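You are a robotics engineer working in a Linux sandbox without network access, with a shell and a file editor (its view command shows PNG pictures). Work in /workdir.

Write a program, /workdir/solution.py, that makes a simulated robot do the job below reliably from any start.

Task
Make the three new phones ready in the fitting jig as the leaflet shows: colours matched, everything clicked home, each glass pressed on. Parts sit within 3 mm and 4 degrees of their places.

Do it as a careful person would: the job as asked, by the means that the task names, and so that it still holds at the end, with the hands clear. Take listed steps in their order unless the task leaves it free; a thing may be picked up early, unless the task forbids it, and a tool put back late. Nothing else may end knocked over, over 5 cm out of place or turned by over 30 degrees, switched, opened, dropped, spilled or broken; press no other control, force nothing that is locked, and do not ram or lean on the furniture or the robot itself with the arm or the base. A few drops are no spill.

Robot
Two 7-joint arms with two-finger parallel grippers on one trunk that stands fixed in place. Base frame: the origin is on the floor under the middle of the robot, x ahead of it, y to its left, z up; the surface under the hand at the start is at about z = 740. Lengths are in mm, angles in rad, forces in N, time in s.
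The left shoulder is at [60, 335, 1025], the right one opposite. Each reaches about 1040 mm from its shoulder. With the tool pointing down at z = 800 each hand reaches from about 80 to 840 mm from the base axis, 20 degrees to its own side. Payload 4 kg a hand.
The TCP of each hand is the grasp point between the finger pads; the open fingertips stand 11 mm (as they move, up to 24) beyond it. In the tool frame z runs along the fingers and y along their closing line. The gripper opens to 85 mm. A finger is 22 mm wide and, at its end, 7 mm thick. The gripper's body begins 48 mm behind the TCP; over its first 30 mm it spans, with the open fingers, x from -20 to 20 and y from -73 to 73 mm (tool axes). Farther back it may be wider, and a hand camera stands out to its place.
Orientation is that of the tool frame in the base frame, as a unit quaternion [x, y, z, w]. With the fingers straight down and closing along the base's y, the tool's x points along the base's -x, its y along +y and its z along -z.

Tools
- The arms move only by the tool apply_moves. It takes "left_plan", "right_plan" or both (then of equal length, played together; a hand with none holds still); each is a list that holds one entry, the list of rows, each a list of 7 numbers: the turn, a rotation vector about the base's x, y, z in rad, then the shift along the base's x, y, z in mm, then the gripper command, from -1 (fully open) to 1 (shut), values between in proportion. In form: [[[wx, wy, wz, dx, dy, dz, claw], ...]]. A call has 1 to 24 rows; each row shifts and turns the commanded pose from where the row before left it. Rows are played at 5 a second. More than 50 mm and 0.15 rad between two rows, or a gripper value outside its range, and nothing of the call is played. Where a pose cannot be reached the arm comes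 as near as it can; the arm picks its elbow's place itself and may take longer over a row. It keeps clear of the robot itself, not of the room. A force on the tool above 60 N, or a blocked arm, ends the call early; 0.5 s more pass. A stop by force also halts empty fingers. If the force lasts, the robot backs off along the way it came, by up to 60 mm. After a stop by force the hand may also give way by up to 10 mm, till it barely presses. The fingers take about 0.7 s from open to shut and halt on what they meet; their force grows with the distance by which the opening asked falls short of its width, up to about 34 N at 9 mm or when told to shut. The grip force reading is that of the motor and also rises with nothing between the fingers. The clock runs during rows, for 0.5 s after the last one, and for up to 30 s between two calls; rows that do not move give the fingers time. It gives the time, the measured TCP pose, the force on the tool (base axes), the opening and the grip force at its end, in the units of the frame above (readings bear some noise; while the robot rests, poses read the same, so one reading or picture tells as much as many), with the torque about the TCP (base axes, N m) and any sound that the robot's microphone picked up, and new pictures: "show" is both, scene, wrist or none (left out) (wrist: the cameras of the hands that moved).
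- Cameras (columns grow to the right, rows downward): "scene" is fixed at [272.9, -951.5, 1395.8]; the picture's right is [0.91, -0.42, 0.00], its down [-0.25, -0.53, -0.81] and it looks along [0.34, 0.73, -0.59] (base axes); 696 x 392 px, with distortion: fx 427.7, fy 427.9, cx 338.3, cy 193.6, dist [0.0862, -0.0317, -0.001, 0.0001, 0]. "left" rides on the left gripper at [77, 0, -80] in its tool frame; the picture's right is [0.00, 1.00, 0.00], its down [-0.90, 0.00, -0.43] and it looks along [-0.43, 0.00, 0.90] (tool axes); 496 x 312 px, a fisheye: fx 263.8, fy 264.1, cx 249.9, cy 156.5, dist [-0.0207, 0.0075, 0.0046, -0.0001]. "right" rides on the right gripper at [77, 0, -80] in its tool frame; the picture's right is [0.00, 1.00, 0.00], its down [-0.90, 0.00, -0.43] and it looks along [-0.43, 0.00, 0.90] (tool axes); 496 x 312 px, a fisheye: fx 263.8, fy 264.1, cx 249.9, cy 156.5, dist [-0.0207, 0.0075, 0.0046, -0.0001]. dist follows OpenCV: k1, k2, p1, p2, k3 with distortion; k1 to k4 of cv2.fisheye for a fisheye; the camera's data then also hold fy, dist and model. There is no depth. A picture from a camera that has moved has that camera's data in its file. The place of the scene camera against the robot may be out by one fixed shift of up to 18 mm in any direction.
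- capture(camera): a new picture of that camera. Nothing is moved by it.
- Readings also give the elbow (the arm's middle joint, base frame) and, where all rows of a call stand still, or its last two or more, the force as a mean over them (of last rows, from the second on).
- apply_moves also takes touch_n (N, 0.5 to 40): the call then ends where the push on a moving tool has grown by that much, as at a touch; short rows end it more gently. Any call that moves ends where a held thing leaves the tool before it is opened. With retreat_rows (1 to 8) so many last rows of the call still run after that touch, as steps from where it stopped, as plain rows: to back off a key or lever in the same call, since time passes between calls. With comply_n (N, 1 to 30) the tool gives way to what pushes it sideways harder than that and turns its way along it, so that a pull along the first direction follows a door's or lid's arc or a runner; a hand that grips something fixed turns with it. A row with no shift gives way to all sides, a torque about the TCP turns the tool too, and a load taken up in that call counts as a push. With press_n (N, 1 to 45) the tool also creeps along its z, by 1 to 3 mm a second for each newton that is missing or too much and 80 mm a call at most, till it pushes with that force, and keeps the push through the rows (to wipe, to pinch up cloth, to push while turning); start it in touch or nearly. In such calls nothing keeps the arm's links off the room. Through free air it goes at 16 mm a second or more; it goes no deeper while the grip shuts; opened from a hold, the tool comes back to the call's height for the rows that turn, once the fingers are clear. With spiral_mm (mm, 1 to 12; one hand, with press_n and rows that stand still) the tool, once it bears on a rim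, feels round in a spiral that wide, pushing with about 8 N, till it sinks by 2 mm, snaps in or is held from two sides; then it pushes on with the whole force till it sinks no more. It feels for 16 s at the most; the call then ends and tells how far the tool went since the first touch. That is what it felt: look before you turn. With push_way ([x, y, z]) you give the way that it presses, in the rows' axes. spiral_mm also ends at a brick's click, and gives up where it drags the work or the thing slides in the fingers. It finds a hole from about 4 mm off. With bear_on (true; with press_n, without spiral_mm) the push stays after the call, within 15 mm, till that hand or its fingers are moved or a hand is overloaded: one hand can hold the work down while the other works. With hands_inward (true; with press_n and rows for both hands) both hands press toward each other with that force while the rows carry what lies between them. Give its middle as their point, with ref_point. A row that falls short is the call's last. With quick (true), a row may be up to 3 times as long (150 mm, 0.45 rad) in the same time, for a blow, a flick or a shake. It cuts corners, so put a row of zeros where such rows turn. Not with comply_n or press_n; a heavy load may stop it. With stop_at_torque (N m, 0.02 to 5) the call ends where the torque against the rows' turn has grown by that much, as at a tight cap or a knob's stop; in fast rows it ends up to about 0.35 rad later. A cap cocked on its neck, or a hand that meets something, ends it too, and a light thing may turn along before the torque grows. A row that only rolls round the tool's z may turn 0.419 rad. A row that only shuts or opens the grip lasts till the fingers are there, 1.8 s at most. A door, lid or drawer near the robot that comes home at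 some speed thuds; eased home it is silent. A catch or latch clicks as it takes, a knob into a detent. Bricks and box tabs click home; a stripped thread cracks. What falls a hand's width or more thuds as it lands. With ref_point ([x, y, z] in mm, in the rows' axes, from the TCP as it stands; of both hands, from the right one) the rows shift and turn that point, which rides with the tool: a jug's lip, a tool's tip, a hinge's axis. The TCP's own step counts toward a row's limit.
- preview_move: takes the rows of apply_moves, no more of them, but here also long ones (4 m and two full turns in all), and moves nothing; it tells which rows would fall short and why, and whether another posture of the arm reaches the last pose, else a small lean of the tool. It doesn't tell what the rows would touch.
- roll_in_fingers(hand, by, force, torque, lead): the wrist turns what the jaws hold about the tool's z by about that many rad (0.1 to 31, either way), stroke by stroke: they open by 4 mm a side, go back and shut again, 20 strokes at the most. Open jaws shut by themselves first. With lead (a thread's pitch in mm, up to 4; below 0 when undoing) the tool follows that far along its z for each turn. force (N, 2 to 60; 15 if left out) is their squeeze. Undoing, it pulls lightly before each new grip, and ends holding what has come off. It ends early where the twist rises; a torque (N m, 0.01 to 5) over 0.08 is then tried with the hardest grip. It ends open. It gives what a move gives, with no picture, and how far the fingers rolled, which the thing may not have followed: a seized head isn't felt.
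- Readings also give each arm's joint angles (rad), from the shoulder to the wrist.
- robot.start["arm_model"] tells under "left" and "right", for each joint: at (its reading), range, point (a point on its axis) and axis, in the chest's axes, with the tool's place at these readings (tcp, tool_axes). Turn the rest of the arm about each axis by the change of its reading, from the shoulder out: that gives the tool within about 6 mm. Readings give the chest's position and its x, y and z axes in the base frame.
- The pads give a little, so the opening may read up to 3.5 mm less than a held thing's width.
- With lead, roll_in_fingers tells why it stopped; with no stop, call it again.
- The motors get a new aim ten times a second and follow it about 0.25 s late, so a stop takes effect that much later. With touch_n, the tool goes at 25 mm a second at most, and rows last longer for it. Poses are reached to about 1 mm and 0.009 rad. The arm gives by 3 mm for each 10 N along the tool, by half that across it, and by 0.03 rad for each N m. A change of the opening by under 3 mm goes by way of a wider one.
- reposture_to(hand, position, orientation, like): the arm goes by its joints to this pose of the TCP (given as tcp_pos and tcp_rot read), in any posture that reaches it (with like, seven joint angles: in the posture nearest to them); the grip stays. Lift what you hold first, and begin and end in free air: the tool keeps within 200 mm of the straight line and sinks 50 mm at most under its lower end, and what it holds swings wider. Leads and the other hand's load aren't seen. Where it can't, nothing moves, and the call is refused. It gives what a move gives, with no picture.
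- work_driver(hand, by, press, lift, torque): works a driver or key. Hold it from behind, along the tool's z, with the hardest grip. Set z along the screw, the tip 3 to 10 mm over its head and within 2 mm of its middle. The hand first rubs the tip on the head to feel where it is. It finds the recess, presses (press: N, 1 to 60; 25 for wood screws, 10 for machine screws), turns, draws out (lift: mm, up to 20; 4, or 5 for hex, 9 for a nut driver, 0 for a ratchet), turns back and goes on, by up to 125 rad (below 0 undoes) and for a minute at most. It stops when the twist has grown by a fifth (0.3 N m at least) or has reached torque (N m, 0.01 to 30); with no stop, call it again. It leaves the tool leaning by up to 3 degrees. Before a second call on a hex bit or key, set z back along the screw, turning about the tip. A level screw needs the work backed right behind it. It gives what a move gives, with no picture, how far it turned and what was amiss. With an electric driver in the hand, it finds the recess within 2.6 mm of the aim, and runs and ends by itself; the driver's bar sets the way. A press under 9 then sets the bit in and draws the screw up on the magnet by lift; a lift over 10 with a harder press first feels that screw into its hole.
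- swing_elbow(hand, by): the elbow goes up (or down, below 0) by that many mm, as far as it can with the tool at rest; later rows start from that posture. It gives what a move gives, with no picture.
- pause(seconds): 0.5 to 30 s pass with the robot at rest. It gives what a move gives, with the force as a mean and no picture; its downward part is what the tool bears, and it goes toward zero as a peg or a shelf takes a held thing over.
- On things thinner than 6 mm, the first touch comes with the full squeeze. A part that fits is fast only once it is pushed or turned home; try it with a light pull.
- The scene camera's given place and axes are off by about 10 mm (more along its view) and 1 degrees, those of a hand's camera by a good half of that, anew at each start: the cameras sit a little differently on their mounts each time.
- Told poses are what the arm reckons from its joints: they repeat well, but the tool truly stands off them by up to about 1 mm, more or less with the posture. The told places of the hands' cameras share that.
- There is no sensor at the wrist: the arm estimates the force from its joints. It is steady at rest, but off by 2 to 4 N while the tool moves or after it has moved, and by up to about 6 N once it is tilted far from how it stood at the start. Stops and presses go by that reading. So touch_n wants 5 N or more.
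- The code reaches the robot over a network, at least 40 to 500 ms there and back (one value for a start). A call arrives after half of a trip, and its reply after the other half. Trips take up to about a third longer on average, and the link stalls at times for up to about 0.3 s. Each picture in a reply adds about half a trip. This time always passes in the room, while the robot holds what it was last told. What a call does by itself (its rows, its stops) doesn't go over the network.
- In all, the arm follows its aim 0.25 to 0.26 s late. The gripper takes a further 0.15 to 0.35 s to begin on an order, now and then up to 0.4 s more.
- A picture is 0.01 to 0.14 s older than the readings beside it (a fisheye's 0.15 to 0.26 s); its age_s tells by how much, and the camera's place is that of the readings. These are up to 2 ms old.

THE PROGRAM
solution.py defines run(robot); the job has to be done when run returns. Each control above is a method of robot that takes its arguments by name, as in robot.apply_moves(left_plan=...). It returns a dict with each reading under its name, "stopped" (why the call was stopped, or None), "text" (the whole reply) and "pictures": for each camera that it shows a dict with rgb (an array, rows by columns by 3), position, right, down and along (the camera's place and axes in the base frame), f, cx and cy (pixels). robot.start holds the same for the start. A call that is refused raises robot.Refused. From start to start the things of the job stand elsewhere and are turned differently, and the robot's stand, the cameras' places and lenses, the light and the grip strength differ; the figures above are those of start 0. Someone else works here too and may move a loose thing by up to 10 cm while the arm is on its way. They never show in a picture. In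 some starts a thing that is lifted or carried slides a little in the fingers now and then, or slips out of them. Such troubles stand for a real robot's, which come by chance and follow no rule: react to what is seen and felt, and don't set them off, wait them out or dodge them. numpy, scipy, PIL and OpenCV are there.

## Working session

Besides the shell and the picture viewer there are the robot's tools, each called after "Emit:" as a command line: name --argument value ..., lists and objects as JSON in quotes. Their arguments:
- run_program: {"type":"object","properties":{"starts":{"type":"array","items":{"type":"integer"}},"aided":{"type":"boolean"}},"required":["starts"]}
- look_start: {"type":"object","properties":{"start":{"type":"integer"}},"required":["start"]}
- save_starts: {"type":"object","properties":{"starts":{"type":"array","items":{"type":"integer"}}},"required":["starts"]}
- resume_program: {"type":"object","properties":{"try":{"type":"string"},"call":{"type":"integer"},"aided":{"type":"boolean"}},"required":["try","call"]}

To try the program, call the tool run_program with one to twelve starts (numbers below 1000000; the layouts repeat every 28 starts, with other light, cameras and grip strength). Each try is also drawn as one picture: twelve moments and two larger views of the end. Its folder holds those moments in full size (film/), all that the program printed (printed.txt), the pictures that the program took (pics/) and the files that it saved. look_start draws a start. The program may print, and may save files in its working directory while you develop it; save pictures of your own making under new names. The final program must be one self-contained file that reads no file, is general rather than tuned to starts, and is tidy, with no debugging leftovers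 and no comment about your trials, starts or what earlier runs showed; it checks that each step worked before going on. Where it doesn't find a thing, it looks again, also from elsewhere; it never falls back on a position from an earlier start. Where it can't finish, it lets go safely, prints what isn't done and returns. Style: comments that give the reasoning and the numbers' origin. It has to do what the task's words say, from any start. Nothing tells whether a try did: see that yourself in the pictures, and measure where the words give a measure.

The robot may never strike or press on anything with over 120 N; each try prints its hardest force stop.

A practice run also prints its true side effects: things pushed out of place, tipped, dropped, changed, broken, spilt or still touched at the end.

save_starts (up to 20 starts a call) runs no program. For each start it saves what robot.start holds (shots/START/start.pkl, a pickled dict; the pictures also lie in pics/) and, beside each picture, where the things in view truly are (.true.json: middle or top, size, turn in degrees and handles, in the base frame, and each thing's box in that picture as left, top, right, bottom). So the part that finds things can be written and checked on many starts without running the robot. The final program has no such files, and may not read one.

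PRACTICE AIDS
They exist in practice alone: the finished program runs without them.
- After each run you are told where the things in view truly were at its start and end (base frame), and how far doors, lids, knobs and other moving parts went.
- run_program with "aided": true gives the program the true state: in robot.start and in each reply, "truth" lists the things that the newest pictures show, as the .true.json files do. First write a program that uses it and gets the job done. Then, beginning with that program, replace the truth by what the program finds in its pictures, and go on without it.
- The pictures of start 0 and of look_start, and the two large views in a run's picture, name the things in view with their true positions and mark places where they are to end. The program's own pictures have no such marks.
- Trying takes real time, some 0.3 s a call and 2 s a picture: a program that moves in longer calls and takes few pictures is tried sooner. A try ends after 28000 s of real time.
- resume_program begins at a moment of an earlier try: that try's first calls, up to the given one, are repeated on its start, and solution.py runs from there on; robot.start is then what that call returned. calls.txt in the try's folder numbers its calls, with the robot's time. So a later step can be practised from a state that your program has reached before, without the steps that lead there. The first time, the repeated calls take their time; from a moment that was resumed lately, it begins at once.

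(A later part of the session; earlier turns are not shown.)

```bash
cd /workdir; grep -v "stops so far" runs/026_start101/log.txt | cut -c1-220 | head -330
```

```text
== park pink t=76.9 pic 24
   p26 find False pink case [515.3 144.  740. ] y-0.6 t0.0 | true-est [-3.8  1.1 -0.5] yaw 0 tilt 0
   p24 button score 0.64 near [622.  128.5] [620.5 129.6 754. ] y-90.0 t4.5| true-est [-1.7  0.5 -1. ] yaw 269 tilt 0
   plan left pick 4 put 7 goal [694.8  19.8 757. ] y0.0 t0.0
   took w14.3
      >> l t 147.3 [694.4  22.6 787.5] ['TOUCH']
   hole at [-0.2  1.9  1.3]
   release [694.7  21.6 758.3] y0.3 t0.2 F [0.4, 0.7, 4.5] w13.9->56.0 joints 0
   p28 button score 0.63 near [694.7  21.6] [694.8  19.4 757.4] y15.1 t6.2| true-est [-1.1  0.6 -0.4] yaw -4 tilt 0
== park blue t=172.5 pic 31
   p31 button score 0.50 near [556. 139.] [555.  139.4 752. ] y-169.5 t55.2| true-est [ 0.4  0.9 -1.3] yaw 166 tilt 52
   plan left pick 27 put 21 goal [696.6 -65.2 757.9] y-180.0 t8.0
   took w13.9
      >> l t 210.4 [685.5 -65.6 785.2] ['TOUCH']
      >> l t 217.1 [687.6 -65.7 785.7] ['TOUCH']
   hole at [-1.6 -0.2  1. ]
   release [695.  -65.3 758.9] y-179.7 t8.0 F [-0.1, 1.8, 3.3] w13.6->56.0 joints 0
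   p35 button score 0.59 near [695.  -65.3] [694.8 -65.6 757.2] y164.6 t9.4| true-est [-1.3  0.4 -0.2] yaw 156 tilt 0
   plan right pick 1 put 7 goal [694.5 -65.4 757. ] y0.0 t0.0
   took w13.6
      >> r t 275.0 [692.2 -67.  787.7] ['TOUCH']
      >> r t 282.7 [690.8 -67.6 782.7] ['TOUCH']
   hole at [-1.5 -0.7  1.7]
   release [692.9 -66.1 758.7] y0.0 t0.1 F [2.1, -0.6, 2.8] w13.6->56.0 joints 0
   p39 button score 0.66 near [692.9 -66.1] [694.1 -66.2 757.9] y-15.1 t3.6| true-est [-0.3  1.1 -0.9] yaw -7 tilt 1
== park green t=301.5 pic 42
   p42 button score 0.44 near [565. 100.] [544.5  92.2 749.4] y117.7 t58.9| true-est [-1.  -0.3 -0.9] yaw 114 tilt 52
   no plan
   no plan
   cord plan left [549.4  86.5 777.9] y-90.0 t0.0
      >> l t 333.3 [550.1  86.2 776.3] ['TOUCH']
Setback: the fingers missed the green strap.
== park green t=338.9 pic 46
   p46 button score 0.50 near [544.5  92.2] [552.   92.5 749.8] y101.6 t47.4| true-est [-0.2 -0.7 -0.8] yaw 113 tilt 53
   no plan
   no plan
   cord plan left [620.3 113.6 765.9] y-30.0 t0.0
      >> l t 366.0 [620.  113.5 764.3] ['TOUCH']
   release [ 420.4 -140.4  746.4] y150.1 t0.3 F [0.7, 1.0, 0.4] w3.1->26.0 joints 0
   p50 button score 0.34 near [ 420.4 -140.4] [ 483.3 -177.2  768.1] y74.9 t123.7| true-est [-110.8   98.1  -19.8] yaw 72 tilt 180
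   p53 button score 0.34 near [ 483.3 -177.2] [ 495.2 -149.7  748.4] y-10.7 t78.8| true-est [-120.1   67.8    2.2] yaw 72 tilt 180
   no plan
   no plan
   cord plan left [ 436.7 -133.3  765.9] y-90.0 t0.0
      >> l t 420.2 [ 438.5 -133.9  767.9] ['TOUCH']
Setback: the fingers missed the green strap.
== park green t=425.2 pic 57
   p57 button score 0.40 near [ 495.2 -149.7] [ 494.9 -182.2  752.1] y-135.9 t106.1| true-est [-120.8   99.2   -2.9] yaw 87 tilt 180
   no plan
   no plan
   cord plan left [ 441.7 -116.8  765.9] y-60.0 t0.0
      >> l t 456.9 [ 442.3 -117.4  764.3] ['TOUCH']
   release [ 420.4 -140.4  747.3] y120.0 t0.1 F [1.2, 1.9, 0.8] w3.1->26.0 joints 0
   p61 button score 0.33 near [ 420.4 -140.4] [ 483.3 -177.9  769.1] y64.2 t121.6| true-est [-110.8   88.8  -20.7] yaw 63 tilt 180
   p64 button score 0.33 near [ 483.3 -177.9] [ 495.2 -149.6  748.4] y-12.9 t77.6| true-est [-120.3   57.7    2.2] yaw 63 tilt 180
   no plan
   no plan
   cord plan left [ 406.6 -120.3  765.9] y180.0 t0.0
      >> l t 511.0 [ 406.6 -120.8  764.2] ['TOUCH']
      >> l t 522.8 [ 419.6 -139.4  778.3] ['TOUCH']
   release [ 419.6 -139.4  754.4] y-0.1 t0.1 F [2.3, 1.0, 0.0] w3.1->26.0 joints 0
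   p68 button score 0.35 near [ 419.6 -139.4] [ 484.4 -184.5  767.1] y46.6 t130.3| true-est [-79.7  51.4 -22. ] yaw -66 tilt 90
   p71 button score 0.31 near [ 484.4 -184.5] [ 495.3 -150.6  749.8] y-54.0 t62.7| true-est [-88.9  15.   -1.4] yaw -66 tilt 90
   p75 button score 0.36 near [ 408.6 -136.9] [ 408.1 -137.6  751.1] y169.7 t80.3| true-est [ 1.6  5.6 -3.6] yaw -66 tilt 90
   plan right pick 35 put 36 goal [ 694.6 -148.9  757.9] y-90.0 t8.0
   took w13.9
Setback: the green strap's button has slipped out.
   release [ 694.7 -148.8  756.3] y-90.4 t8.4 F [-0.7, 1.3, 3.8] w3.1->28.0 joints 0
== park green t=592.2 pic 79
   p79 button score 0.45 near [ 694.7 -148.8] [ 701.4 -197.6  748.1] y14.6 t176.5| true-est [-0.2  0.5 -1.1] yaw 207 tilt 180
   p82 button score 0.15 near [ 701.4 -197.6] [ 633.2 -208.1  750.6] y-98.5 t98.0| true-est [70.8 11.  -1.1] yaw 207 tilt 180
   p86 button score 0.22 near [ 707.7 -191.3] [ 650.3 -198.8  750.4] y94.4 t91.6| true-est [53.7  2.  -0.4] yaw 207 tilt 180
   p99 button score 0.52 near [ 712. -191.] [ 701.2 -197.5  748. ] y21.4 t176.3| true-est [-0.1  0.6 -0.9] yaw 207 tilt 180
   no plan
   no plan
   cord plan right [ 707.9 -202.3  765.9] y-90.0 t0.0
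      >> r t 686.2 [ 709.3 -203.3  777.7] ['TOUCH']
      >> r t 698.5 [ 420.1 -139.9  780. ] ['TOUCH']
   release [ 420.1 -140.2  756.1] y89.8 t0.6 F [0.0, -0.2, 2.3] w5.1->26.0 joints 0
   p103 button score 0.33 near [ 420.1 -140.2] [ 484.1 -183.7  767.6] y131.6 t126.8| true-est [-66.5  49.4 -19.4] yaw 209 tilt 180
   p107 button score 0.34 near [ 421.1 -133.2] [ 483.3 -176.8  768.9] y44.5 t126.0| true-est [-65.8  42.8 -20.6] yaw 209 tilt 180
   p110 button score 0.33 near [ 483.3 -176.8] [ 495.1 -149.4  749.2] y-11.6 t78.1| true-est [-75.1  12.5   1.4] yaw 209 tilt 180
   no plan
   no plan
   cord plan left [ 425.  -129.2  765.9] y-120.0 t0.0
      >> l t 755.1 [ 424.5 -128.6  764.3] ['TOUCH']
   release [ 420.1 -140.3  747.4] y59.9 t0.1 F [0.4, 0.9, -0.4] w13.6->26.0 joints 0
   p114 button score 0.51 near [ 420.1 -140.3] [ 418.7 -152.2  747.5] y65.1 t179.6| true-est [-0.7  1.2 -0.4] yaw 228 tilt 180
   no plan
   no plan
   cord plan left [ 422.8 -144.5  765.9] y-120.0 t0.0
      >> l t 802.5 [ 424.  -145.7  764.1] ['TOUCH']
   release [ 420.3 -140.2  747.3] y59.8 t0.1 F [1.4, -0.2, -0.8] w13.6->26.0 joints 0
   p118 button score 0.29 near [ 420.3 -140.2] [ 483.9 -177.7  768.2] y63.9 t123.7| true-est [-67.4  29.7 -19.8] yaw 226 tilt 180
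   p122 button score 0.49 near [ 419.8 -146.7] [ 419.9 -148.8  746.6] y35.2 t177.8| true-est [-0.8  0.9  0.4] yaw 226 tilt 180
   no plan
   no plan
   cord plan left [ 420.9 -116.8  765.9] y-60.0 t0.0
      >> l t 859.5 [ 421.5 -117.7  764.3] ['TOUCH']
   release [ 419.4 -139.9  748. ] y119.7 t0.3 F [0.9, 0.7, -0.1] w3.1->26.0 joints 0
   p126 button score 0.33 near [ 419.4 -139.9] [ 479.2 -182.3  773.1] y110.7 t131.2| true-est [-68.4  17.3 -28.1] yaw 212 tilt 90
   p129 button score 0.34 near [ 479.2 -182.3] [ 496.9 -148.5  746.4] y-91.9 t25.0| true-est [-85.  -16.    3.3] yaw 212 tilt 90
   no plan
   cord plan left [ 415.6 -162.3  765.9] y-60.0 t0.0
      >> l t 913.3 [ 415.7 -163.4  764.3] ['TOUCH']
   release [ 420.3 -140.2  747.5] y120.1 t0.2 F [0.3, -0.5, 0.0] w20.1->26.0 joints 0
== pink case -> pink t=927.8 pic 133
   p133 find True pink case [513.7 145.6 736.2] y0.7 t1.2 | true-est [-1.2  0.4  3.2] yaw 0 tilt 0
   stereo pink case [512.7 145.2 740. ] y1.2 t0.0 | true-est [-0.2  0.6 -0.5] yaw 0 tilt 0
   took left w61.5 pitch 0 tool yaw 1 pink case [512.5 145.1 740. ] y0.7 t0.0 | true-est [-0.   0.8 -0.5] yaw 0 tilt 0
   p136 in hand [-0.8 -0.1 -0. ] [0.  0.  4.5] | true-est [ 0.2 -0.3  0.7] yaw 0 tilt 0
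      >> l t 953.5 [547.   34.7 773.4] ['TOUCH']
   touch err [0.4 0.1 1.7] rot [-2.   0.  -0.1] F [-0.3, 0.4, -1.6]
      press 8.0 {} moved [-0.4  0.3 -2.3] F [0.7, 0.4, 6.2]
   release [572.8  34.8 751.4] y0.1 t0.1 F [0.7, 0.4, 6.2] w61.5->76.0 joints 0
   p137 misfit 1.5 goal [572.8  34.4 752. ] y0.2 t0.0 pink case [574.3  34.1 752. ] y-0.1 t0.0 | true-est [-1.8  0.9 -0.5] yaw 0 tilt 0
== blue case -> blue t=960.0 pic 138
   p138 find True blue case [498.  356.2 740. ] y-16.0 t0.0 | true-est [-0.2  0.8 -0.5] yaw -16 tilt 0
   stereo blue case [498.  356.3 740. ] y-16.0 t0.0 | true-est [-0.2  0.8 -0.5] yaw -16 tilt 0
   took left w61.9 pitch 0 tool yaw 344 blue case [498. 356. 740.] y-16.0 t0.0 | true-est [-0.3  1.1 -0.5] yaw -16 tilt 0
   p141 in hand [ 0.1 -0.4 -1.1] [-0.2 -6.3 -5.8] | true-est [-0.7  0.2  0.2] yaw 0 tilt 0
      >> l t 1025.5 [600.8 -65.3 773.8] ['TOUCH']
   touch err [ 0.7 -0.3  1.2] rot [-0.2 -2.3 -0.4] F [1.1, 1.1, -0.6]
      press 8.0 {} moved [-1.7  0.2 -1.8] F [0.8, -0.5, 5.0]
   release [572.2 -65.8 751.2] y0.1 t0.4 F [0.8, -0.5, 5.0] w61.9->76.0 joints 0
   p142 misfit 1.0 goal [573.  -65.6 752. ] y0.2 t0.0 blue case [572.1 -65.7 752. ] y0.3 t0.0 | true-est [-0.6  0.7 -0.5] yaw 0 tilt 0
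== green case -> green t=1032.0 pic 143
   p143 find True green case [466.7 238.1 740. ] y-9.9 t0.0 | true-est [-0.1  0.2 -0.5] yaw -10 tilt 0
   stereo green case [466.9 237.6 740. ] y-9.8 t0.0 | true-est [-0.3  0.6 -0.5] yaw -10 tilt 0
   took right w61.5 pitch 0 tool yaw -10 green case [467.3 237.9 740. ] y-9.4 t0.0 | true-est [-0.7  0.4 -0.5] yaw -10 tilt 0
   p146 in hand [ 0.5 -0.6 -0. ] [-0.  -0.   1.8] | true-est [-0.9  0.1  1.1] yaw 1 tilt 0
      >> r t 1064.5 [ 545.8 -165.2  771. ] ['TOUCH']
   touch err [ 0.7 -0.3 -0.7] rot [ 2.  -2.  -0.8] F [-0.4, -0.2, 2.8]
      press 8.0 {} moved [-0.5  0.   0. ] F [-0.1, -0.2, 1.8]
   release [ 572.9 -165.8  751.3] y-0.0 t0.1 F [-0.1, -0.2, 1.8] w61.5->76.0 joints 0
   p147 misfit 3.6 goal [ 572.6 -165.5  752. ] y0.0 t0.0 green case [ 574.2 -165.   749. ] y0.3 t0.9 | true-est [-2.7  0.   2.6] yaw 0 tilt 0
== phone -> pink t=1070.3 pic 148
   p148 find True phone [713.5 147.4 751. ] y0.1 t0.0 | true-est [-1.5 -0.4 -0.2] yaw 0 tilt 0
   stereo phone [713.3 146.9 751. ] y-0.1 t0.0 | true-est [-1.3  0.1 -0.2] yaw 0 tilt 0
   took left w56.8 pitch 0 tool yaw -0 phone [712.8 146.9 751. ] y0.1 t0.0 | true-est [-0.8  0.1 -0.2] yaw 0 tilt 0
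   p151 in hand [ 0.  -0.7  0. ] [-0.  -0.1  2.5] | true-est [-0.6  0.1 -0.5] yaw 0 tilt 0
      >> l t 1098.2 [573.4  35.4 775.7] ['TOUCH']
   touch err [0.6 0.3 1.4] rot [ 2.  -0.1 -0.1] F [-0.2, 0.0, -1.9]
      >> l t 1099.9 [572.4  35.3 774.2] ['heard: snap']
      press 22.0 {} moved [-1.4  0.3 -1.3] F [0.6, 0.7, 6.8]
   release [572.3  34.9 753.6] y0.1 t0.9 F [0.6, 0.7, 6.8] w56.8->71.0 joints 1
   p152 misfit 0.8 goal [572.8  34.4 753.5] y0.2 t0.0 phone [572.   34.9 753.5] y0.0 t0.0 | true-est [-1.   1.1  0.3] yaw 0 tilt 0
== phone -> blue t=1104.9 pic 153
   p153 find True phone [712.5 234.5 751. ] y0.2 t0.0 | true-est [-0.5  0.5 -0.1] yaw 0 tilt 0
   stereo phone [712.7 234.3 751. ] y0.1 t0.0 | true-est [-0.7  0.7 -0.2] yaw 0 tilt 0
   took left w57.1 pitch 0 tool yaw -0 phone [712.6 234.8 751. ] y0.1 t0.0 | true-est [-0.6  0.2 -0.2] yaw 0 tilt 0
   p156 in hand [ 0.5 -0.5  0. ] [ 0.  -0.2  3.8] | true-est [-1.   0.3 -1.3] yaw 1 tilt 1
      >> l t 1129.5 [572.6 -65.1 776.4] ['TOUCH']
   touch err [ 0.1 -0.1  2.1] rot [-2.   1.8  3.2] F [0.8, 0.2, -1.4]
      >> l t 1131.2 [572.1 -64.9 774.7] ['heard: snap']
      press 22.0 {} moved [-0.6  0.2 -1.7] F [1.0, 0.4, 8.6]
   release [572.7 -65.6 753.9] y0.3 t0.6 F [1.0, 0.4, 8.6] w57.1->71.0 joints 2
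   p157 misfit 0.4 goal [573.  -65.6 753.5] y0.2 t0.0 phone [572.8 -65.7 753.5] y0.3 t0.0 | true-est [-0.8  0.7  0.3] yaw 0 tilt 0
== phone -> green t=1136.2 pic 158
   p158 find True phone [713.3 322.4 751. ] y-0.0 t0.0 | true-est [-1.3  0.6 -0.2] yaw 0 tilt 0
   stereo phone [712.9 322.7 751. ] y-0.1 t0.0 | true-est [-0.9  0.3 -0.1] yaw 0 tilt 0
   took left w56.8 pitch 4 tool yaw 180 phone [712.7 322.8 751. ] y0.0 t0.0 | true-est [-0.7  0.2 -0.1] yaw 0 tilt 0
   p161 in hand [ 0.5 -0.2 -0. ] [ 0.  -0.1  2. ] | true-est [-0.7  0.5 -0. ] yaw 0 tilt 0
      >> l t 1166.2 [ 572.  -165.9  776.6] ['TOUCH']
   touch err [ 0.6 -0.5  1.6] rot [ 2.  -4.1 -0.6] F [-0.8, 0.4, -1.6]
      >> l t 1167.9 [ 571.5 -164.8  775.2] ['heard: snap']
      press 22.0 {} moved [-1.   1.1 -1.1] F [-0.2, 0.6, 9.3]
   release [ 573.1 -165.1  754. ] y0.1 t0.8 F [-0.2, 0.6, 9.3] w56.8->71.0 joints 3
   p162 misfit 0.8 goal [ 573.3 -165.6  753.5] y0.2 t0.0 phone [ 572.6 -164.9  753.5] y0.3 t0.0 | true-est [-0.6 -0.1  0.3] yaw 0 tilt 0
== bumper -> pink t=1172.9 pic 163
   p163 find True bumper [ 407.5 -264.2  751. ] y21.9 t0.0 | true-est [-1.5  1.2  0.5] yaw 22 tilt 0
   stereo bumper [ 406.9 -264.3  751. ] y21.9 t0.0 | true-est [-0.9  1.3  0.5] yaw 22 tilt 0
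   took left w61.5 pitch 0 tool yaw 22 bumper [ 406.6 -264.2  751. ] y21.9 t0.0 | true-est [-0.6  1.2  0.5] yaw 22 tilt 0
   p166 in hand [ 0.6 -0.6 -0.3] [ -0.5 -17.5  -1.3] | true-est [-0.2  0.1  0.3] yaw 0 tilt 1
      >> l t 1201.7 [572.8  34.8 775.8] ['heard: snap', 'TOUCH']
   touch err [ 0.4 -0.2  0.3] rot [3.5 2.5 0. ] F [-0.7, 1.5, -0.6]
   release [573.1  34.3 759.3] y0.2 t0.2 F [-0.7, 1.5, -0.6] w61.5->76.0 joints 4
   p167 misfit 0.6 goal [572.8  34.4 759. ] y0.2 t0.0 bumper [573.1  34.  759. ] y0.1 t0.0 | true-est [-0.1  1.   0.5] yaw 0 tilt 0
== bumper -> blue t=1204.4 pic 168
   p168 find True bumper [ 440.3 -347.7  751. ] y21.8 t0.0 | true-est [-0.3  0.7  0.5] yaw 22 tilt 0
   stereo bumper [ 440.1 -347.8  751. ] y21.8 t0.0 | true-est [-0.1  0.8  0.5] yaw 22 tilt 0
   took right w61.5 pitch 0 tool yaw -338 bumper [ 440.5 -347.5  751. ] y21.8 t0.0 | true-est [-0.5  0.5  0.5] yaw 22 tilt 0
   p171 in hand [-0.2 -0.7  0. ] [-0.  -0.1 -3.9] | true-est [-0.7  1.   0.8] yaw 0 tilt 1
      >> r t 1249.5 [572.5 -64.7 775.2] ['heard: snap', 'TOUCH']
   touch err [-0.2  0.   0. ] rot [2.  1.9 5.5] F [-0.7, 0.5, 2.2]
   release [572.3 -65.4 759. ] y0.3 t0.2 F [-0.7, 0.5, 2.2] w61.5->76.0 joints 5
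   p172 misfit 0.4 goal [572.5 -65.5 759. ] y0.0 t0.0 bumper [572.2 -65.4 759. ] y0.4 t0.0 | true-est [-0.2  1.4  0.5] yaw 1 tilt 0
== bumper -> green t=1252.2 pic 173
   p173 find True bumper [ 473.9 -431.3  751. ] y21.9 t0.0 | true-est [-0.9  1.3  0.5] yaw 22 tilt 0
   stereo bumper [ 473.7 -431.4  751. ] y21.9 t0.0 | true-est [-0.7  1.4  0.5] yaw 22 tilt 0
   took right w61.5 pitch 0 tool yaw -338 bumper [ 473.8 -431.2  751. ] y21.8 t0.0 | true-est [-0.8  1.2  0.5] yaw 22 tilt 0
   p176 in hand [ 0.3 -0.6 -0. ] [-0.   0.1  0.8] | true-est [-0.6  0.3  0. ] yaw 0 tilt 0
      >> r t 1294.9 [ 572.4 -165.3  775.7] ['heard: snap', 'TOUCH']
   touch err [ 0.1 -0.4  0.5] rot [ 2.  -1.9 -1.8] F [0.8, 2.9, 2.9]
   release [ 572.7 -165.8  759.5] y-0.1 t0.2 F [0.8, 2.9, 2.9] w61.5->76.0 joints 6
   p177 misfit 0.8 goal [ 572.6 -165.5  759. ] y0.0 t0.0 bumper [ 571.9 -166.2  759. ] y-0.0 t0.0 | true-est [-0.9  1.2  0.5] yaw 0 tilt 0
== glass -> pink t=1297.7 pic 178
   p178 find True glass [ 700.3 -316.   748. ] y-1.0 t0.0 | true-est [-0.3 -0.  -0.5] yaw -1 tilt 0
   took right w2.0 pitch 0 tool yaw -181 glass [ 700.3 -316.6  748. ] y-0.7 t0.0 | true-est [-0.3  0.6 -0.5] yaw -1 tilt 0
   p180 in hand [ 0.6 -0.6 -0. ] [-0.  -0.   3.2] | true-est [-0.8  0.5 -0.9] yaw 180 tilt 0
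      >> r t 1329.1 [572.6  35.1 790.8] ['TOUCH']
   touch err [0.  0.6 1. ] rot [-4.  -2.  -3.8] F [0.0, 0.9, 1.2]
   release [573.2  34.4 762.8] y-0.3 t0.3 F [0.0, 0.9, 1.2] w2.0->30.0 joints 6
   p181 misfit 0.7 goal [573.1  34.1 761.8] y0.3 t0.0 glass [572.7  33.7 761.8] y-179.4 t0.0 | true-est [-0.7  1.3 -0.3] yaw 180 tilt 0
      press 25.0 {} moved [-0.3 -0.1  0.1] F [1.1, 1.4, 9.7]
   pushed [572.5  34.5 762.5] joints 6
   p182 misfit 0.4 goal [572.8  33.9 761.8] y0.2 t0.0 glass [572.6  33.8 761.8] y-179.5 t0.0 | true-est [-0.6  1.2 -0.3] yaw 180 tilt 0
== glass -> blue t=1344.8 pic 183
   p183 find True glass [ 699.4 -397.   748. ] y179.3 t0.0 | true-est [-0.4  1.  -0.5] yaw -1 tilt 0
   took right w2.0 pitch 0 tool yaw -181 glass [ 699.5 -396.5  748. ] y179.0 t0.0 | true-est [-0.5  0.5 -0.5] yaw -1 tilt 0
   p185 in hand [ 0.5 -0.4  0. ] [-0.   0.   1.7] | true-est [-1.4  0.1  0.3] yaw 180 tilt 0
      >> r t 1377.2 [571.6 -64.8 789.4] ['TOUCH']
   touch err [-0.2  0.1 -0.3] rot [-0.  2.  2.] F [0.5, 1.4, 2.9]
   release [572.1 -65.2 761.5] y0.6 t0.1 F [0.5, 1.4, 2.9] w2.0->30.0 joints 6
   p186 misfit 0.9 goal [572.3 -65.4 761.8] y0.5 t0.0 glass [571.5 -65.8 761.8] y-179.3 t0.0 | true-est [-0.5  0.8 -0.3] yaw 180 tilt 0
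      >> r t 1387.2 [572.3 -65.7 787.1] ['TOUCH']
      press 25.0 {} moved [-0.3 -0.1 -0.6] F [0.3, -1.3, 9.7]
   pushed [572.5 -65.5 762.5] joints 6
   p187 misfit 1.0 goal [572.2 -65.2 761.8] y0.4 t0.0 glass [571.4 -65.6 761.8] y1.0 t0.0 | true-est [-0.4  0.6 -0.3] yaw 180 tilt 0
== glass -> green t=1393.8 pic 188
   p188 find True glass [ 774.8 -494.4  748. ] y3.4 t0.0 | true-est [ 0.2  0.4 -1.5] yaw 3 tilt 6
   took right w2.0 pitch 8 tool yaw -176 glass [ 775.2 -494.1  748. ] y3.3 t0.0 | true-est [-0.2  0.1 -1.5] yaw 3 tilt 6
   p190 in hand [ 1.8 -0.8 -2.5] [ -0.2 -97.5   6.1] | true-est [-0.8  0.4  1.4] yaw 180 tilt 6
      >> r t 1425.8 [ 576.8 -165.8  792.5] ['TOUCH']
   touch err [ 0.5 -0.3 -0.7] rot [-0.9  5.  -2.8] F [1.4, 1.8, 3.1]
   release [ 572.1 -166.6  761.1] y-0.1 t0.3 F [1.4, 1.8, 3.1] w2.0->30.0 joints 6
   p191 misfit 1.2 goal [ 571.6 -166.1  761.8] y-0.4 t0.0 glass [ 571.4 -166.6  761.8] y0.2 t0.0 | true-est [-0.4  0.6 -0.3] yaw 180 tilt 0
      press 25.0 {} moved [-0.1  0.1  0.2] F [0.9, 1.0, 6.2]
   pushed [ 572.6 -165.5  762.5] joints 6
   p192 misfit 0.6 goal [ 571.4 -165.7  761.8] y-0.2 t0.0 glass [ 571.1 -166.2  761.8] y179.8 t0.0 | true-est [-0.1  1.2 -0.3] yaw 179 tilt 0
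== pin pink t=1441.6 pic 193
   p193 button score 0.62 near [694.8  19.4] [695.   17.9 757.4] y-15.1 t4.6| true-est [-1.2  1.  -0.4] yaw -7 tilt 0
   plan right pick 4 put 0 goal [644.9  46.6 766. ] y0.0 t0.0
   took w13.9
      >> r t 1473.2 [641.8  44.3 791.1] ['TOUCH']
   hole at [-0.4  0.6  0.9]
      >> r t 1476.3 [641.3  43.9 790.3] ['heard: snap']
      press 13.0 {} moved [-0.5 -0.4 -0.8] F [0.9, 3.6, 6.4]
   release [644.2  46.7 766.1] y0.1 t0.3 F [0.9, 3.6, 6.4] w13.9->56.0 joints 7
   p197 button score 0.62 near [644.2  46.7] [643.9  45.4 766.9] y0.0 t2.5| true-est [-0.   1.6 -0.9] yaw 11 tilt 0
== pin blue t=1489.4 pic 200
   p200 button score 0.66 near [694.1 -66.2] [695.  -66.1 757.1] y-15.1 t4.3| true-est [-1.2  1.  -0.1] yaw -8 tilt 1
   plan right pick 4 put 0 goal [645.  -53.4 766. ] y0.0 t0.0
   took w13.9
      >> r t 1522.2 [644.9 -53.1 789.9] ['heard: snap']
   hole at [-0.1  0.3 -0.3]
   release [644.9 -53.2 765.7] y-0.0 t0.3 F [0.2, 0.6, 4.6] w13.9->56.0 joints 8
   p204 button score 0.60 near [644.9 -53.2] [645.3 -54.3 766.8] y15.0 t4.6| true-est [-0.6  1.2 -0.8] yaw 7 tilt 0
== pin green t=1537.9 pic 207
   p207 button score 0.36 near [ 420.3 -140.2] [ 422.2 -139.4  747.5] y92.1 t87.1| true-est [-1.2  0.6 -0.3] yaw 188 tilt 90
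   plan right pick 20 put 59 goal [ 646.6 -153.4  766.9] y45.3 t8.0
   took w12.9
      >> r t 1577.2 [ 630.2 -149.3  786.3] ['TOUCH']
   hole at [ 2.1  0.3 -1. ]
      press 13.0 {} moved [ 0.4 -0.4  1. ] F [-2.0, 2.0, 4.7]
   release [ 649.2 -153.6  766.9] y45.4 t7.9 F [-2.0, 2.0, 4.7] w4.1->56.0 joints 8
   p211 button score 0.33 near [ 649.2 -153.6] [ 665.7 -159.   751.9] y145.1 t87.4| true-est [ 1.4 -2.2 -4.8] yaw 218 tilt 53
Setback: the green strap's button did not click home.
== pin green t=1606.2 pic 214
   p214 button score 0.34 near [ 665.7 -159. ] [ 668.3 -156.3  747.9] y-132.3 t89.9| true-est [-1.1 -4.7 -0.9] yaw 218 tilt 53
   no plan
== park green t=1612.0 pic 217
   p217 button score 0.34 near [ 668.3 -156.3] [ 668.3 -155.9  747.8] y-110.0 t94.2| true-est [-1.1 -5.1 -1. ] yaw 218 tilt 53
   no plan
   no plan
   cord plan right [ 670.9 -154.5  765.9] y180.0 t0.0
      >> r t 1633.5 [ 671.  -154.5  770.1] ['TOUCH']
   release [ 419.9 -140.2  747.5] y0.2 t0.5 F [-0.3, 2.5, 3.4] w18.7->26.0 joints 8
   p221 button score 0.37 near [ 419.9 -140.2] [ 420.2 -140.4  751.5] y47.1 t90.0| true-est [-6.4  0.4 -4.5] yaw 222 tilt 90
   plan right pick 30 put 51 goal [ 694.6 -148.9  757.9] y-74.9 t8.0
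Setback: the fingers missed the green strap's button.
== pin green t=1670.8 pic 225
   p225 button score 0.41 near [ 420.2 -140.4] [ 422.1 -133.5  746.4] y-146.2 t86.3| true-est [-0.5  0.9  0.7] yaw 209 tilt 90
   no plan
== park green t=1679.4 pic 228
   p228 button score 0.41 near [ 422.1 -133.5] [ 422.1 -133.3  747.6] y114.0 t85.2| true-est [-0.5  0.7 -0.4] yaw 209 tilt 90
   plan right pick 25 put 51 goal [ 695.6 -151.5  757.9] y0.3 t8.0
Setback: the fingers met something over the green strap's button.
== pin green t=1706.5 pic 232
   p232 button score 0.45 near [ 422.1 -133.3] [ 424.2 -135.8  746.6] y-178.2 t86.4| true-est [-0.7  0.3  0.6] yaw 211 tilt 90
   plan right pick 11 put 58 goal [ 645.1 -150.2  767.6] y-74.3 t17.2
Setback: the fingers met something over the green strap's button.
== pin green t=1735.0 pic 236
   p236 button score 0.44 near [ 424.2 -135.8] [ 425.5 -138.4  746.5] y160.8 t87.3| true-est [-1.   1.1  0.7] yaw 216 tilt 90
   no plan
== park green t=1746.2 pic 239
   p239 button score 0.44 near [ 425.5 -138.4] [ 425.5 -138.4  747.4] y164.1 t86.9| true-est [-1.   1.1 -0.2] yaw 216 tilt 90
   plan right pick 19 put 59 goal [ 694.6 -148.9  757.9] y-90.0 t8.0
   plan right pick 2 put 3 goal [ 420. -140.  747.] y39.6 t90.0
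   cord plan left [ 422.5 -138.6  765.9] y-120.0 t0.0
   release [ 419.9 -140.   746.6] y60.2 t0.1 F [0.7, 1.2, -0.8] w13.9->26.0 joints 8
   p243 button score 0.47 near [ 419.9 -140. ] [ 423.3 -143.4  746.6] y127.5 t87.8| true-est [-0.6  0.9  0.5] yaw 209 tilt 90
   plan right pick 13 put 57 goal [ 694.6 -147.1  758.6] y-105.7 t17.2
Setback: the fingers met something over the green strap's button.
== pin green t=1817.6 pic 247
   p247 button score 0.49 near [ 423.3 -143.4] [ 419.  -141.5  746.2] y125.0 t88.2| true-est [-0.2  0.8  0.9] yaw 27 tilt 90
   no plan
== park green t=1829.4 pic 250
   p250 button score 0.50 near [ 419.  -141.5] [ 419.  -141.1  747. ] y137.1 t86.1| true-est [-0.2  0.3  0.2] yaw 27 tilt 90
   plan right pick 33 put 35 goal [ 694.6 -147.1  758.6] y-105.7 t17.2
Setback: the fingers met something over the green strap's button.
== pin green t=1855.2 pic 254
   p254 button score 0.48 near [ 419.  -141.1] [ 416.9 -137.7  746.6] y145.7 t86.6| true-est [-1.1  0.7  0.6] yaw 21 tilt 90
   plan right pick 12 put 58 goal [ 645.1 -150.2  767.6] y-74.3 t17.2
Setback: the fingers met something over the green strap's button.
== pin green t=1884.6 pic 258
   p258 button score 0.46 near [ 416.9 -137.7] [ 415.6 -134.9  747.5] y172.5 t83.1| true-est [-0.8  0.8 -0.1] yaw 20 tilt 90
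   plan left pick 16 put 62 goal [ 646.9 -154.5  766.9] y74.8 t8.0
== park green t=1896.4 pic 261
   p261 button score 0.48 near [ 415.6 -134.9] [ 415.6 -134.5  746.9] y102.0 t82.6| true-est [-0.8  0.4  0.5] yaw 20 tilt 90
   plan right pick 30 put 34 goal [ 696.9 -152.7  758.6] y16.1 t17.2
   plan left pick 6 put 1 goal [ 420. -140.  747.] y-90.0 t90.0
   cord plan left [ 419.2 -131.7  765.9] y-90.0 t0.0
   release [ 420.3 -140.4  746.7] y89.9 t0.2 F [0.3, 1.1, -1.6] w21.1->26.0 joints 8
   p265 button score 0.48 near [ 420.3 -140.4] [ 421.8 -143.6  747.4] y128.8 t87.5| true-est [-0.1 -0.1 -0.3] yaw 208 tilt 90
   plan right pick 20 put 49 goal [ 694.6 -147.1  758.6] y-105.7 t17.2
Setback: the fingers met something over the green strap's button.
   p269 misfit 0.6 goal [572.   34.6 761.8] y-0.4 t0.0 glass [571.8  34.5 761.8] y-179.9 t0.0 | true-est [ 0.2  0.5 -0.3] yaw 179 tilt 0
   p270 misfit 0.8 goal [573.3 -65.2 761.8] y0.0 t0.0 glass [572.5 -65.6 761.8] y-179.6 t0.0 | true-est [-0.5  0.6 -0.3] yaw 180 tilt 0
   p271 misfit 0.8 goal [ 571.6 -165.4  761.8] y-0.5 t0.0 glass [ 571.3 -165.9  761.8] y179.1 t0.0 | true-est [-0.3  0.9 -0.3] yaw 179 tilt 0
== pin green t=1982.2 pic 272
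   p272 button score 0.49 near [ 421.8 -143.6] [ 420.  -142.1  747. ] y144.4 t84.0| true-est [-1.3  0.4  0.4] yaw 34 tilt 90
   plan left pick 9 put 57 goal [ 645.8 -156.6  767.6] y74.3 t17.2
   took w12.2
Setback: the left hand fell short of its goal (stopped in row 2 (left hand): the held thing left the tool; the commanded pose is now the measured one).
   release [ 646.5 -152.9  784.2] y74.7 t17.3 F [-0.6, -0.5, -2.7] w0.0->28.0 joints 8
== pin green t=2061.8 pic 276
   p276 button score 0.46 near [ 646.5 -152.9] [ 643.2 -175.3  760. ] y-19.3 t172.1| true-est [-0.8  0.2 -1. ] yaw 171 tilt 180
   no plan
== park green t=2074.7 pic 279
```

```bash
cd /workdir; grep -v "stops so far" runs/026_start101/log.txt | cut -c1-220 | tail -n +330; cat x/zoom.py x/pics.py; grep -n "stops so far" runs/026_start101/log.txt | sed -n 1,40p | cut -c1-330
```

```text
== park green t=2074.7 pic 279
   p279 button score 0.15 near [ 643.2 -175.3] [ 639.7 -209.8  747.8] y-87.6 t90.0| true-est [-0.7 34.7 14.3] yaw 171 tilt 180
   p283 button score 0.41 near [ 665.2 -177.3] [ 642.5 -175.3  760. ] y-27.0 t177.8| true-est [-0.4  0.3 -1. ] yaw 171 tilt 180
   no plan
   no plan
   cord plan right [ 657.9 -178.7  777.9] y-150.0 t0.0
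Setback: the right hand fell short of its goal (None).
== pin green t=2112.4 pic 287
   p287 button score 0.50 near [ 642.5 -175.3] [ 642.3 -175.3  759.1] y-26.4 t175.9| true-est [-0.2  0.4 -0.1] yaw 171 tilt 180
   no plan
== park green t=2124.7 pic 290
   p290 button score 0.48 near [ 642.3 -175.3] [ 642.2 -175.1  758.5] y-25.8 t175.8| true-est [-0.2  0.3  0.6] yaw 171 tilt 180
   no plan
   no plan
   cord plan right [ 658.2 -182.4  777.9] y-150.0 t0.0
Setback: the right hand fell short of its goal (None).
== pin green t=2152.5 pic 294
   p294 button score 0.49 near [ 642.2 -175.1] [ 642.5 -174.9  759. ] y-23.3 t175.9| true-est [-0.4  0.1 -0. ] yaw 171 tilt 180
   no plan
== park green t=2165.3 pic 297
   p297 button score 0.45 near [ 642.5 -174.9] [ 642.1 -175.2  758.4] y-5.1 t177.2| true-est [-0.   0.3  0.6] yaw 171 tilt 180
   no plan
   no plan
   cord plan right [ 656.8 -179.8  777.9] y180.0 t0.0
   release [ 420.4 -139.6  747.3] y-0.0 t0.3 F [0.2, 2.3, 1.1] w4.8->26.0 joints 8
   p301 button score 0.55 near [ 420.4 -139.6] [ 407.5 -139.6  747.1] y-14.3 t174.6| true-est [-0.3  0.7 -0.1] yaw 173 tilt 176
   no plan
   no plan
   cord plan left [ 420.4 -142.6  765.9] y-150.0 t0.0
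Setback: the fingers missed the green strap.
== pin green t=2234.7 pic 305
   p305 button score 0.55 near [ 407.5 -139.6] [ 410.5 -151.2  748.1] y-5.2 t176.8| true-est [-0.4  1.1 -1. ] yaw 180 tilt 178
   no plan
== park green t=2248.2 pic 308
   p308 button score 0.55 near [ 410.5 -151.2] [ 411.2 -150.6  746.2] y-7.8 t175.0| true-est [-1.1  0.8  0.8] yaw 180 tilt 178
   no plan
   no plan
   cord plan left [ 434.4 -141.4  765.9] y-150.0 t0.0
   release [ 420.1 -139.7  745.4] y29.5 t0.2 F [1.6, -0.2, -0.8] w3.7->26.0 joints 8
   p312 button score 0.22 near [ 420.1 -139.7] [ 494.2 -179.3  753.2] y118.7 t51.9| true-est [-57.2  36.1  -1.3] yaw 188 tilt 179
   p316 button score 0.42 near [ 452.6 -131.2] [ 467.  -117.3  747.3] y29.8 t8.6| true-est [ 0.7 -0.1  5.7] yaw 224 tilt 179
   plan right pick 8 put 0 goal [ 694.6 -150.4  757. ] y0.0 t0.0
Setback: the green strap's button has moved.
== pin green t=2331.9 pic 320
   p320 button score 0.57 near [ 467.  -117.3] [476.9 -82.3 747.5] y71.5 t174.7| true-est [ 0.2  0.6 -0.5] yaw 241 tilt 177
   no plan
== park green t=2345.1 pic 323
   p323 button score 0.56 near [476.9 -82.3] [477.1 -82.7 747.3] y58.3 t177.4| true-est [-0.   0.8 -0.3] yaw 241 tilt 177
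   no plan
   no plan
   cord plan left [461.6  -2.9 765.9] y-150.0 t0.0
Setback: the fingers missed the green strap.
== pin green t=2378.8 pic 327
   p327 button score 0.56 near [477.1 -82.7] [478.8 -70.  746.2] y68.8 t172.4| true-est [-0.7  0.3  0.8] yaw 251 tilt 180
   no plan
== park green t=2391.3 pic 330
   p330 button score 0.54 near [478.8 -70. ] [478.9 -70.4 746.7] y77.9 t175.3| true-est [-0.7  0.5  0.3] yaw 251 tilt 180
   no plan
   no plan
   cord plan left [455.7 -16.6 765.9] y-60.0 t0.0
   release [ 420.7 -140.7  748.4] y120.0 t0.1 F [1.0, -0.1, 1.7] w2.7->26.0 joints 8
   p334 button score 0.51 near [ 420.7 -140.7] [ 429.6 -113.5  746.9] y-98.9 t77.4| true-est [-1.1 -0.1  0.8] yaw 30 tilt 90
   plan right pick 10 put 59 goal [ 694.6 -148.9  757.9] y-74.9 t8.0
   took w13.6
   hole at [-0.1  0.7  2.4]
   release [ 694.4 -148.2  760.2] y-74.7 t8.1 F [1.5, 1.5, 3.3] w13.6->56.0 joints 8
   p338 button score 0.57 near [ 694.4 -148.2] [ 690.6 -145.6  760.9] y1.6 t29.5| true-est [-0.9  1.  -0.3] yaw -14 tilt 29
   plan right pick 18 put 14 goal [ 694.6 -150.4  757. ] y0.0 t0.0
   took w13.9
   hole at [-2.1 -1.2  0.8]
   release [ 692.5 -151.6  757.8] y-0.1 t0.2 F [0.1, 0.7, 3.6] w13.9->56.0 joints 8
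   p342 button score 0.63 near [ 692.5 -151.6] [ 694.9 -152.7  758.3] y0.0 t7.6| true-est [-0.9  0.3  0.7] yaw -7 tilt 8
Setback: the green strap's button had to be set upright first.
== pin green t=2588.0 pic 345
   p345 button score 0.61 near [ 694.9 -152.7] [ 694.5 -152.7  759.5] y0.1 t4.9| true-est [-0.4  0.5 -0.5] yaw -7 tilt 8
   plan right pick 4 put 0 goal [ 645.1 -153.4  766. ] y0.0 t0.0
   took w13.9
   hole at [0.  0.6 1.6]
   release [ 645.1 -152.7  767.6] y0.3 t0.3 F [0.3, 2.7, 2.0] w13.9->56.0 joints 9
   p349 button score 0.60 near [ 645.1 -152.7] [ 644.8 -153.   766.9] y-0.0 t2.6| true-est [-0.9 -0.1 -0.9] yaw -6 tilt 0
   p352 misfit 0.3 goal [572.1  34.4 761.8] y-0.4 t0.0 glass [571.9  34.3 761.8] y179.8 t0.0 | true-est [ 0.1  0.7 -0.3] yaw 179 tilt 0
   p353 misfit 0.9 goal [573.1 -65.3 761.8] y0.0 t0.0 glass [572.3 -65.7 761.8] y-179.5 t0.0 | true-est [-0.3  0.7 -0.3] yaw 180 tilt 0
   p354 misfit 0.8 goal [ 573.  -165.   761.8] y-0.2 t0.0 glass [ 572.7 -165.5  761.8] y-179.9 t0.0 | true-est [-0.7  0.5 -0.3] yaw 180 tilt 0
All three phones are ready.
END t 2650.9 pics 355 wall 4222 cpu 227
# x/zoom.py DIR "(x,y,z)" half n n n : crops round a point
import sys; exec(open('/workdir/x/load.py').read())
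H,V=load(sys.argv[1]); p=eval(sys.argv[2]); half=int(sys.argv[3])
for v in V:
    if v.hand.white is None: v.hand.white=np.array([140,140,140.])
tile([crop(V[n],p,half,190/half,text=f'p{n}') for n in map(int,sys.argv[4:])],4)
# x/pics.py DIR n n n ... : whole pictures, turned upright
import sys; exec(open('/workdir/x/load.py').read())
H,V=load(sys.argv[1]); ims=[]
for n in map(int,sys.argv[2:]):
    im=bgr(V[n])[::-1,::-1].copy(); cv2.putText(im,f'p{n} t{V[n].time:.0f} {V[n].hand.side[0]} {V[n].tool.p.round()}',(3,14),0,0.45,(0,255,255),1); ims.append(im)
tile(ims,3)
271:      >> r t 1668.3 [ 410.3 -130.5  774.7] ['stops so far: 1, the hardest at 60 N', 'stopped in row 1 (right hand): the force on the tool passed its limit at 60 N (the readings are from after the stop); the commanded pose is now the measured one']
273:      >> r t 1669.5 [ 410.  -130.9  773.8] ['stops so far: 1, the hardest at 60 N']
274:      >> r t 1670.8 [ 409.9 -131.3  804.5] ['stops so far: 1, the hardest at 60 N']
276:      >> r t 1672.8 [ 409.9 -131.4  804.4] ['stops so far: 1, the hardest at 60 N']
277:      >> r t 1676.1 [446.8 -74.6 816.8] ['stops so far: 1, the hardest at 60 N']
278:      >> r t 1677.9 [ 446.3 -206.3  817.5] ['stops so far: 1, the hardest at 60 N']
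279:      >> r t 1679.4 [ 489.5 -139.9  816.9] ['stops so far: 1, the hardest at 60 N']
283:      >> r t 1683.3 [ 489.5 -140.   816.9] ['stops so far: 1, the hardest at 60 N']
284:      >> r t 1685.3 [448.9 -69.2 816.9] ['stops so far: 1, the hardest at 60 N']
285:      >> r t 1687.1 [ 447.8 -198.6  816.6] ['stops so far: 1, the hardest at 60 N']
286:      >> r t 1688.8 [ 492.3 -132.5  816.7] ['stops so far: 1, the hardest at 60 N']
289:      >> r t 1692.8 [ 492.2 -132.8  816.8] ['stops so far: 1, the hardest at 60 N']
290:      >> r t 1699.8 [ 433.2 -128.7  785.1] ['stops so far: 1, the hardest at 60 N']
291:      >> r t 1701.3 [ 432.9 -127.1  780.7] ['stops so far: 1, the hardest at 60 N']
292:      >> r t 1703.9 [ 432.7 -127.1  769.5] ['stops so far: 1, the hardest at 60 N', 'TOUCH']
294:      >> r t 1705.2 [ 433.  -127.2  769. ] ['stops so far: 1, the hardest at 60 N']
295:      >> r t 1706.5 [ 432.6 -127.3  799. ] ['stops so far: 1, the hardest at 60 N']
297:      >> r t 1708.1 [ 432.4 -127.2  799.2] ['stops so far: 1, the hardest at 60 N']
298:      >> r t 1714.9 [447.8 -68.5 817. ] ['stops so far: 1, the hardest at 60 N']
299:      >> r t 1716.6 [ 448.8 -198.3  817.6] ['stops so far: 1, the hardest at 60 N']
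300:      >> r t 1718.1 [ 491.2 -133.   816.1] ['stops so far: 1, the hardest at 60 N']
303:      >> r t 1722.0 [ 491.3 -132.8  816.3] ['stops so far: 1, the hardest at 60 N']
304:      >> r t 1728.7 [ 434.7 -128.7  784.5] ['stops so far: 1, the hardest at 60 N']
305:      >> r t 1730.2 [ 434.6 -130.   780.6] ['stops so far: 1, the hardest at 60 N']
306:      >> r t 1732.7 [ 434.2 -128.4  768.9] ['stops so far: 1, the hardest at 60 N', 'TOUCH']
308:      >> r t 1733.8 [ 434.1 -128.4  768.8] ['stops so far: 1, the hardest at 60 N']
309:      >> r t 1735.0 [ 434.1 -128.7  798.3] ['stops so far: 1, the hardest at 60 N']
311:      >> r t 1736.5 [ 433.9 -129.   798.3] ['stops so far: 1, the hardest at 60 N']
312:      >> r t 1743.0 [450.5 -69.9 817.3] ['stops so far: 1, the hardest at 60 N']
313:      >> r t 1744.7 [ 450.4 -201.4  817. ] ['stops so far: 1, the hardest at 60 N']
314:      >> r t 1746.2 [ 494.1 -135.8  816.5] ['stops so far: 1, the hardest at 60 N']
318:      >> r t 1749.4 [ 493.9 -136.   816.7] ['stops so far: 1, the hardest at 60 N']
319:      >> r t 1751.5 [452.1 -73.1 817.8] ['stops so far: 1, the hardest at 60 N']
320:      >> r t 1753.2 [ 451.2 -203.5  816.4] ['stops so far: 1, the hardest at 60 N']
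321:      >> r t 1754.8 [ 494.6 -138.7  816.5] ['stops so far: 1, the hardest at 60 N']
325:      >> r t 1758.1 [ 494.6 -138.9  817.3] ['stops so far: 1, the hardest at 60 N']
326:      >> r t 1759.6 [ 508.6 -118.4  841. ] ['stops so far: 1, the hardest at 60 N']
328:      >> r t 1763.5 [ 358.9 -521.2  999.3] ['stops so far: 1, the hardest at 60 N']
329:      >> l t 1764.9 [359.7 519.7 999.3] ['stops so far: 1, the hardest at 60 N']
330:      >> l t 1769.6 [ 423.4 -140.   785.7] ['stops so far: 1, the hardest at 60 N']
```

```bash
cd /workdir; python3 x/zoom.py runs/026_start101 "(420,-140,747)" 45 103 104 105 114 115 116 207 208 209 232 233 234 235 243 244 245 246 247 248 249
```

```text
(no output)
```

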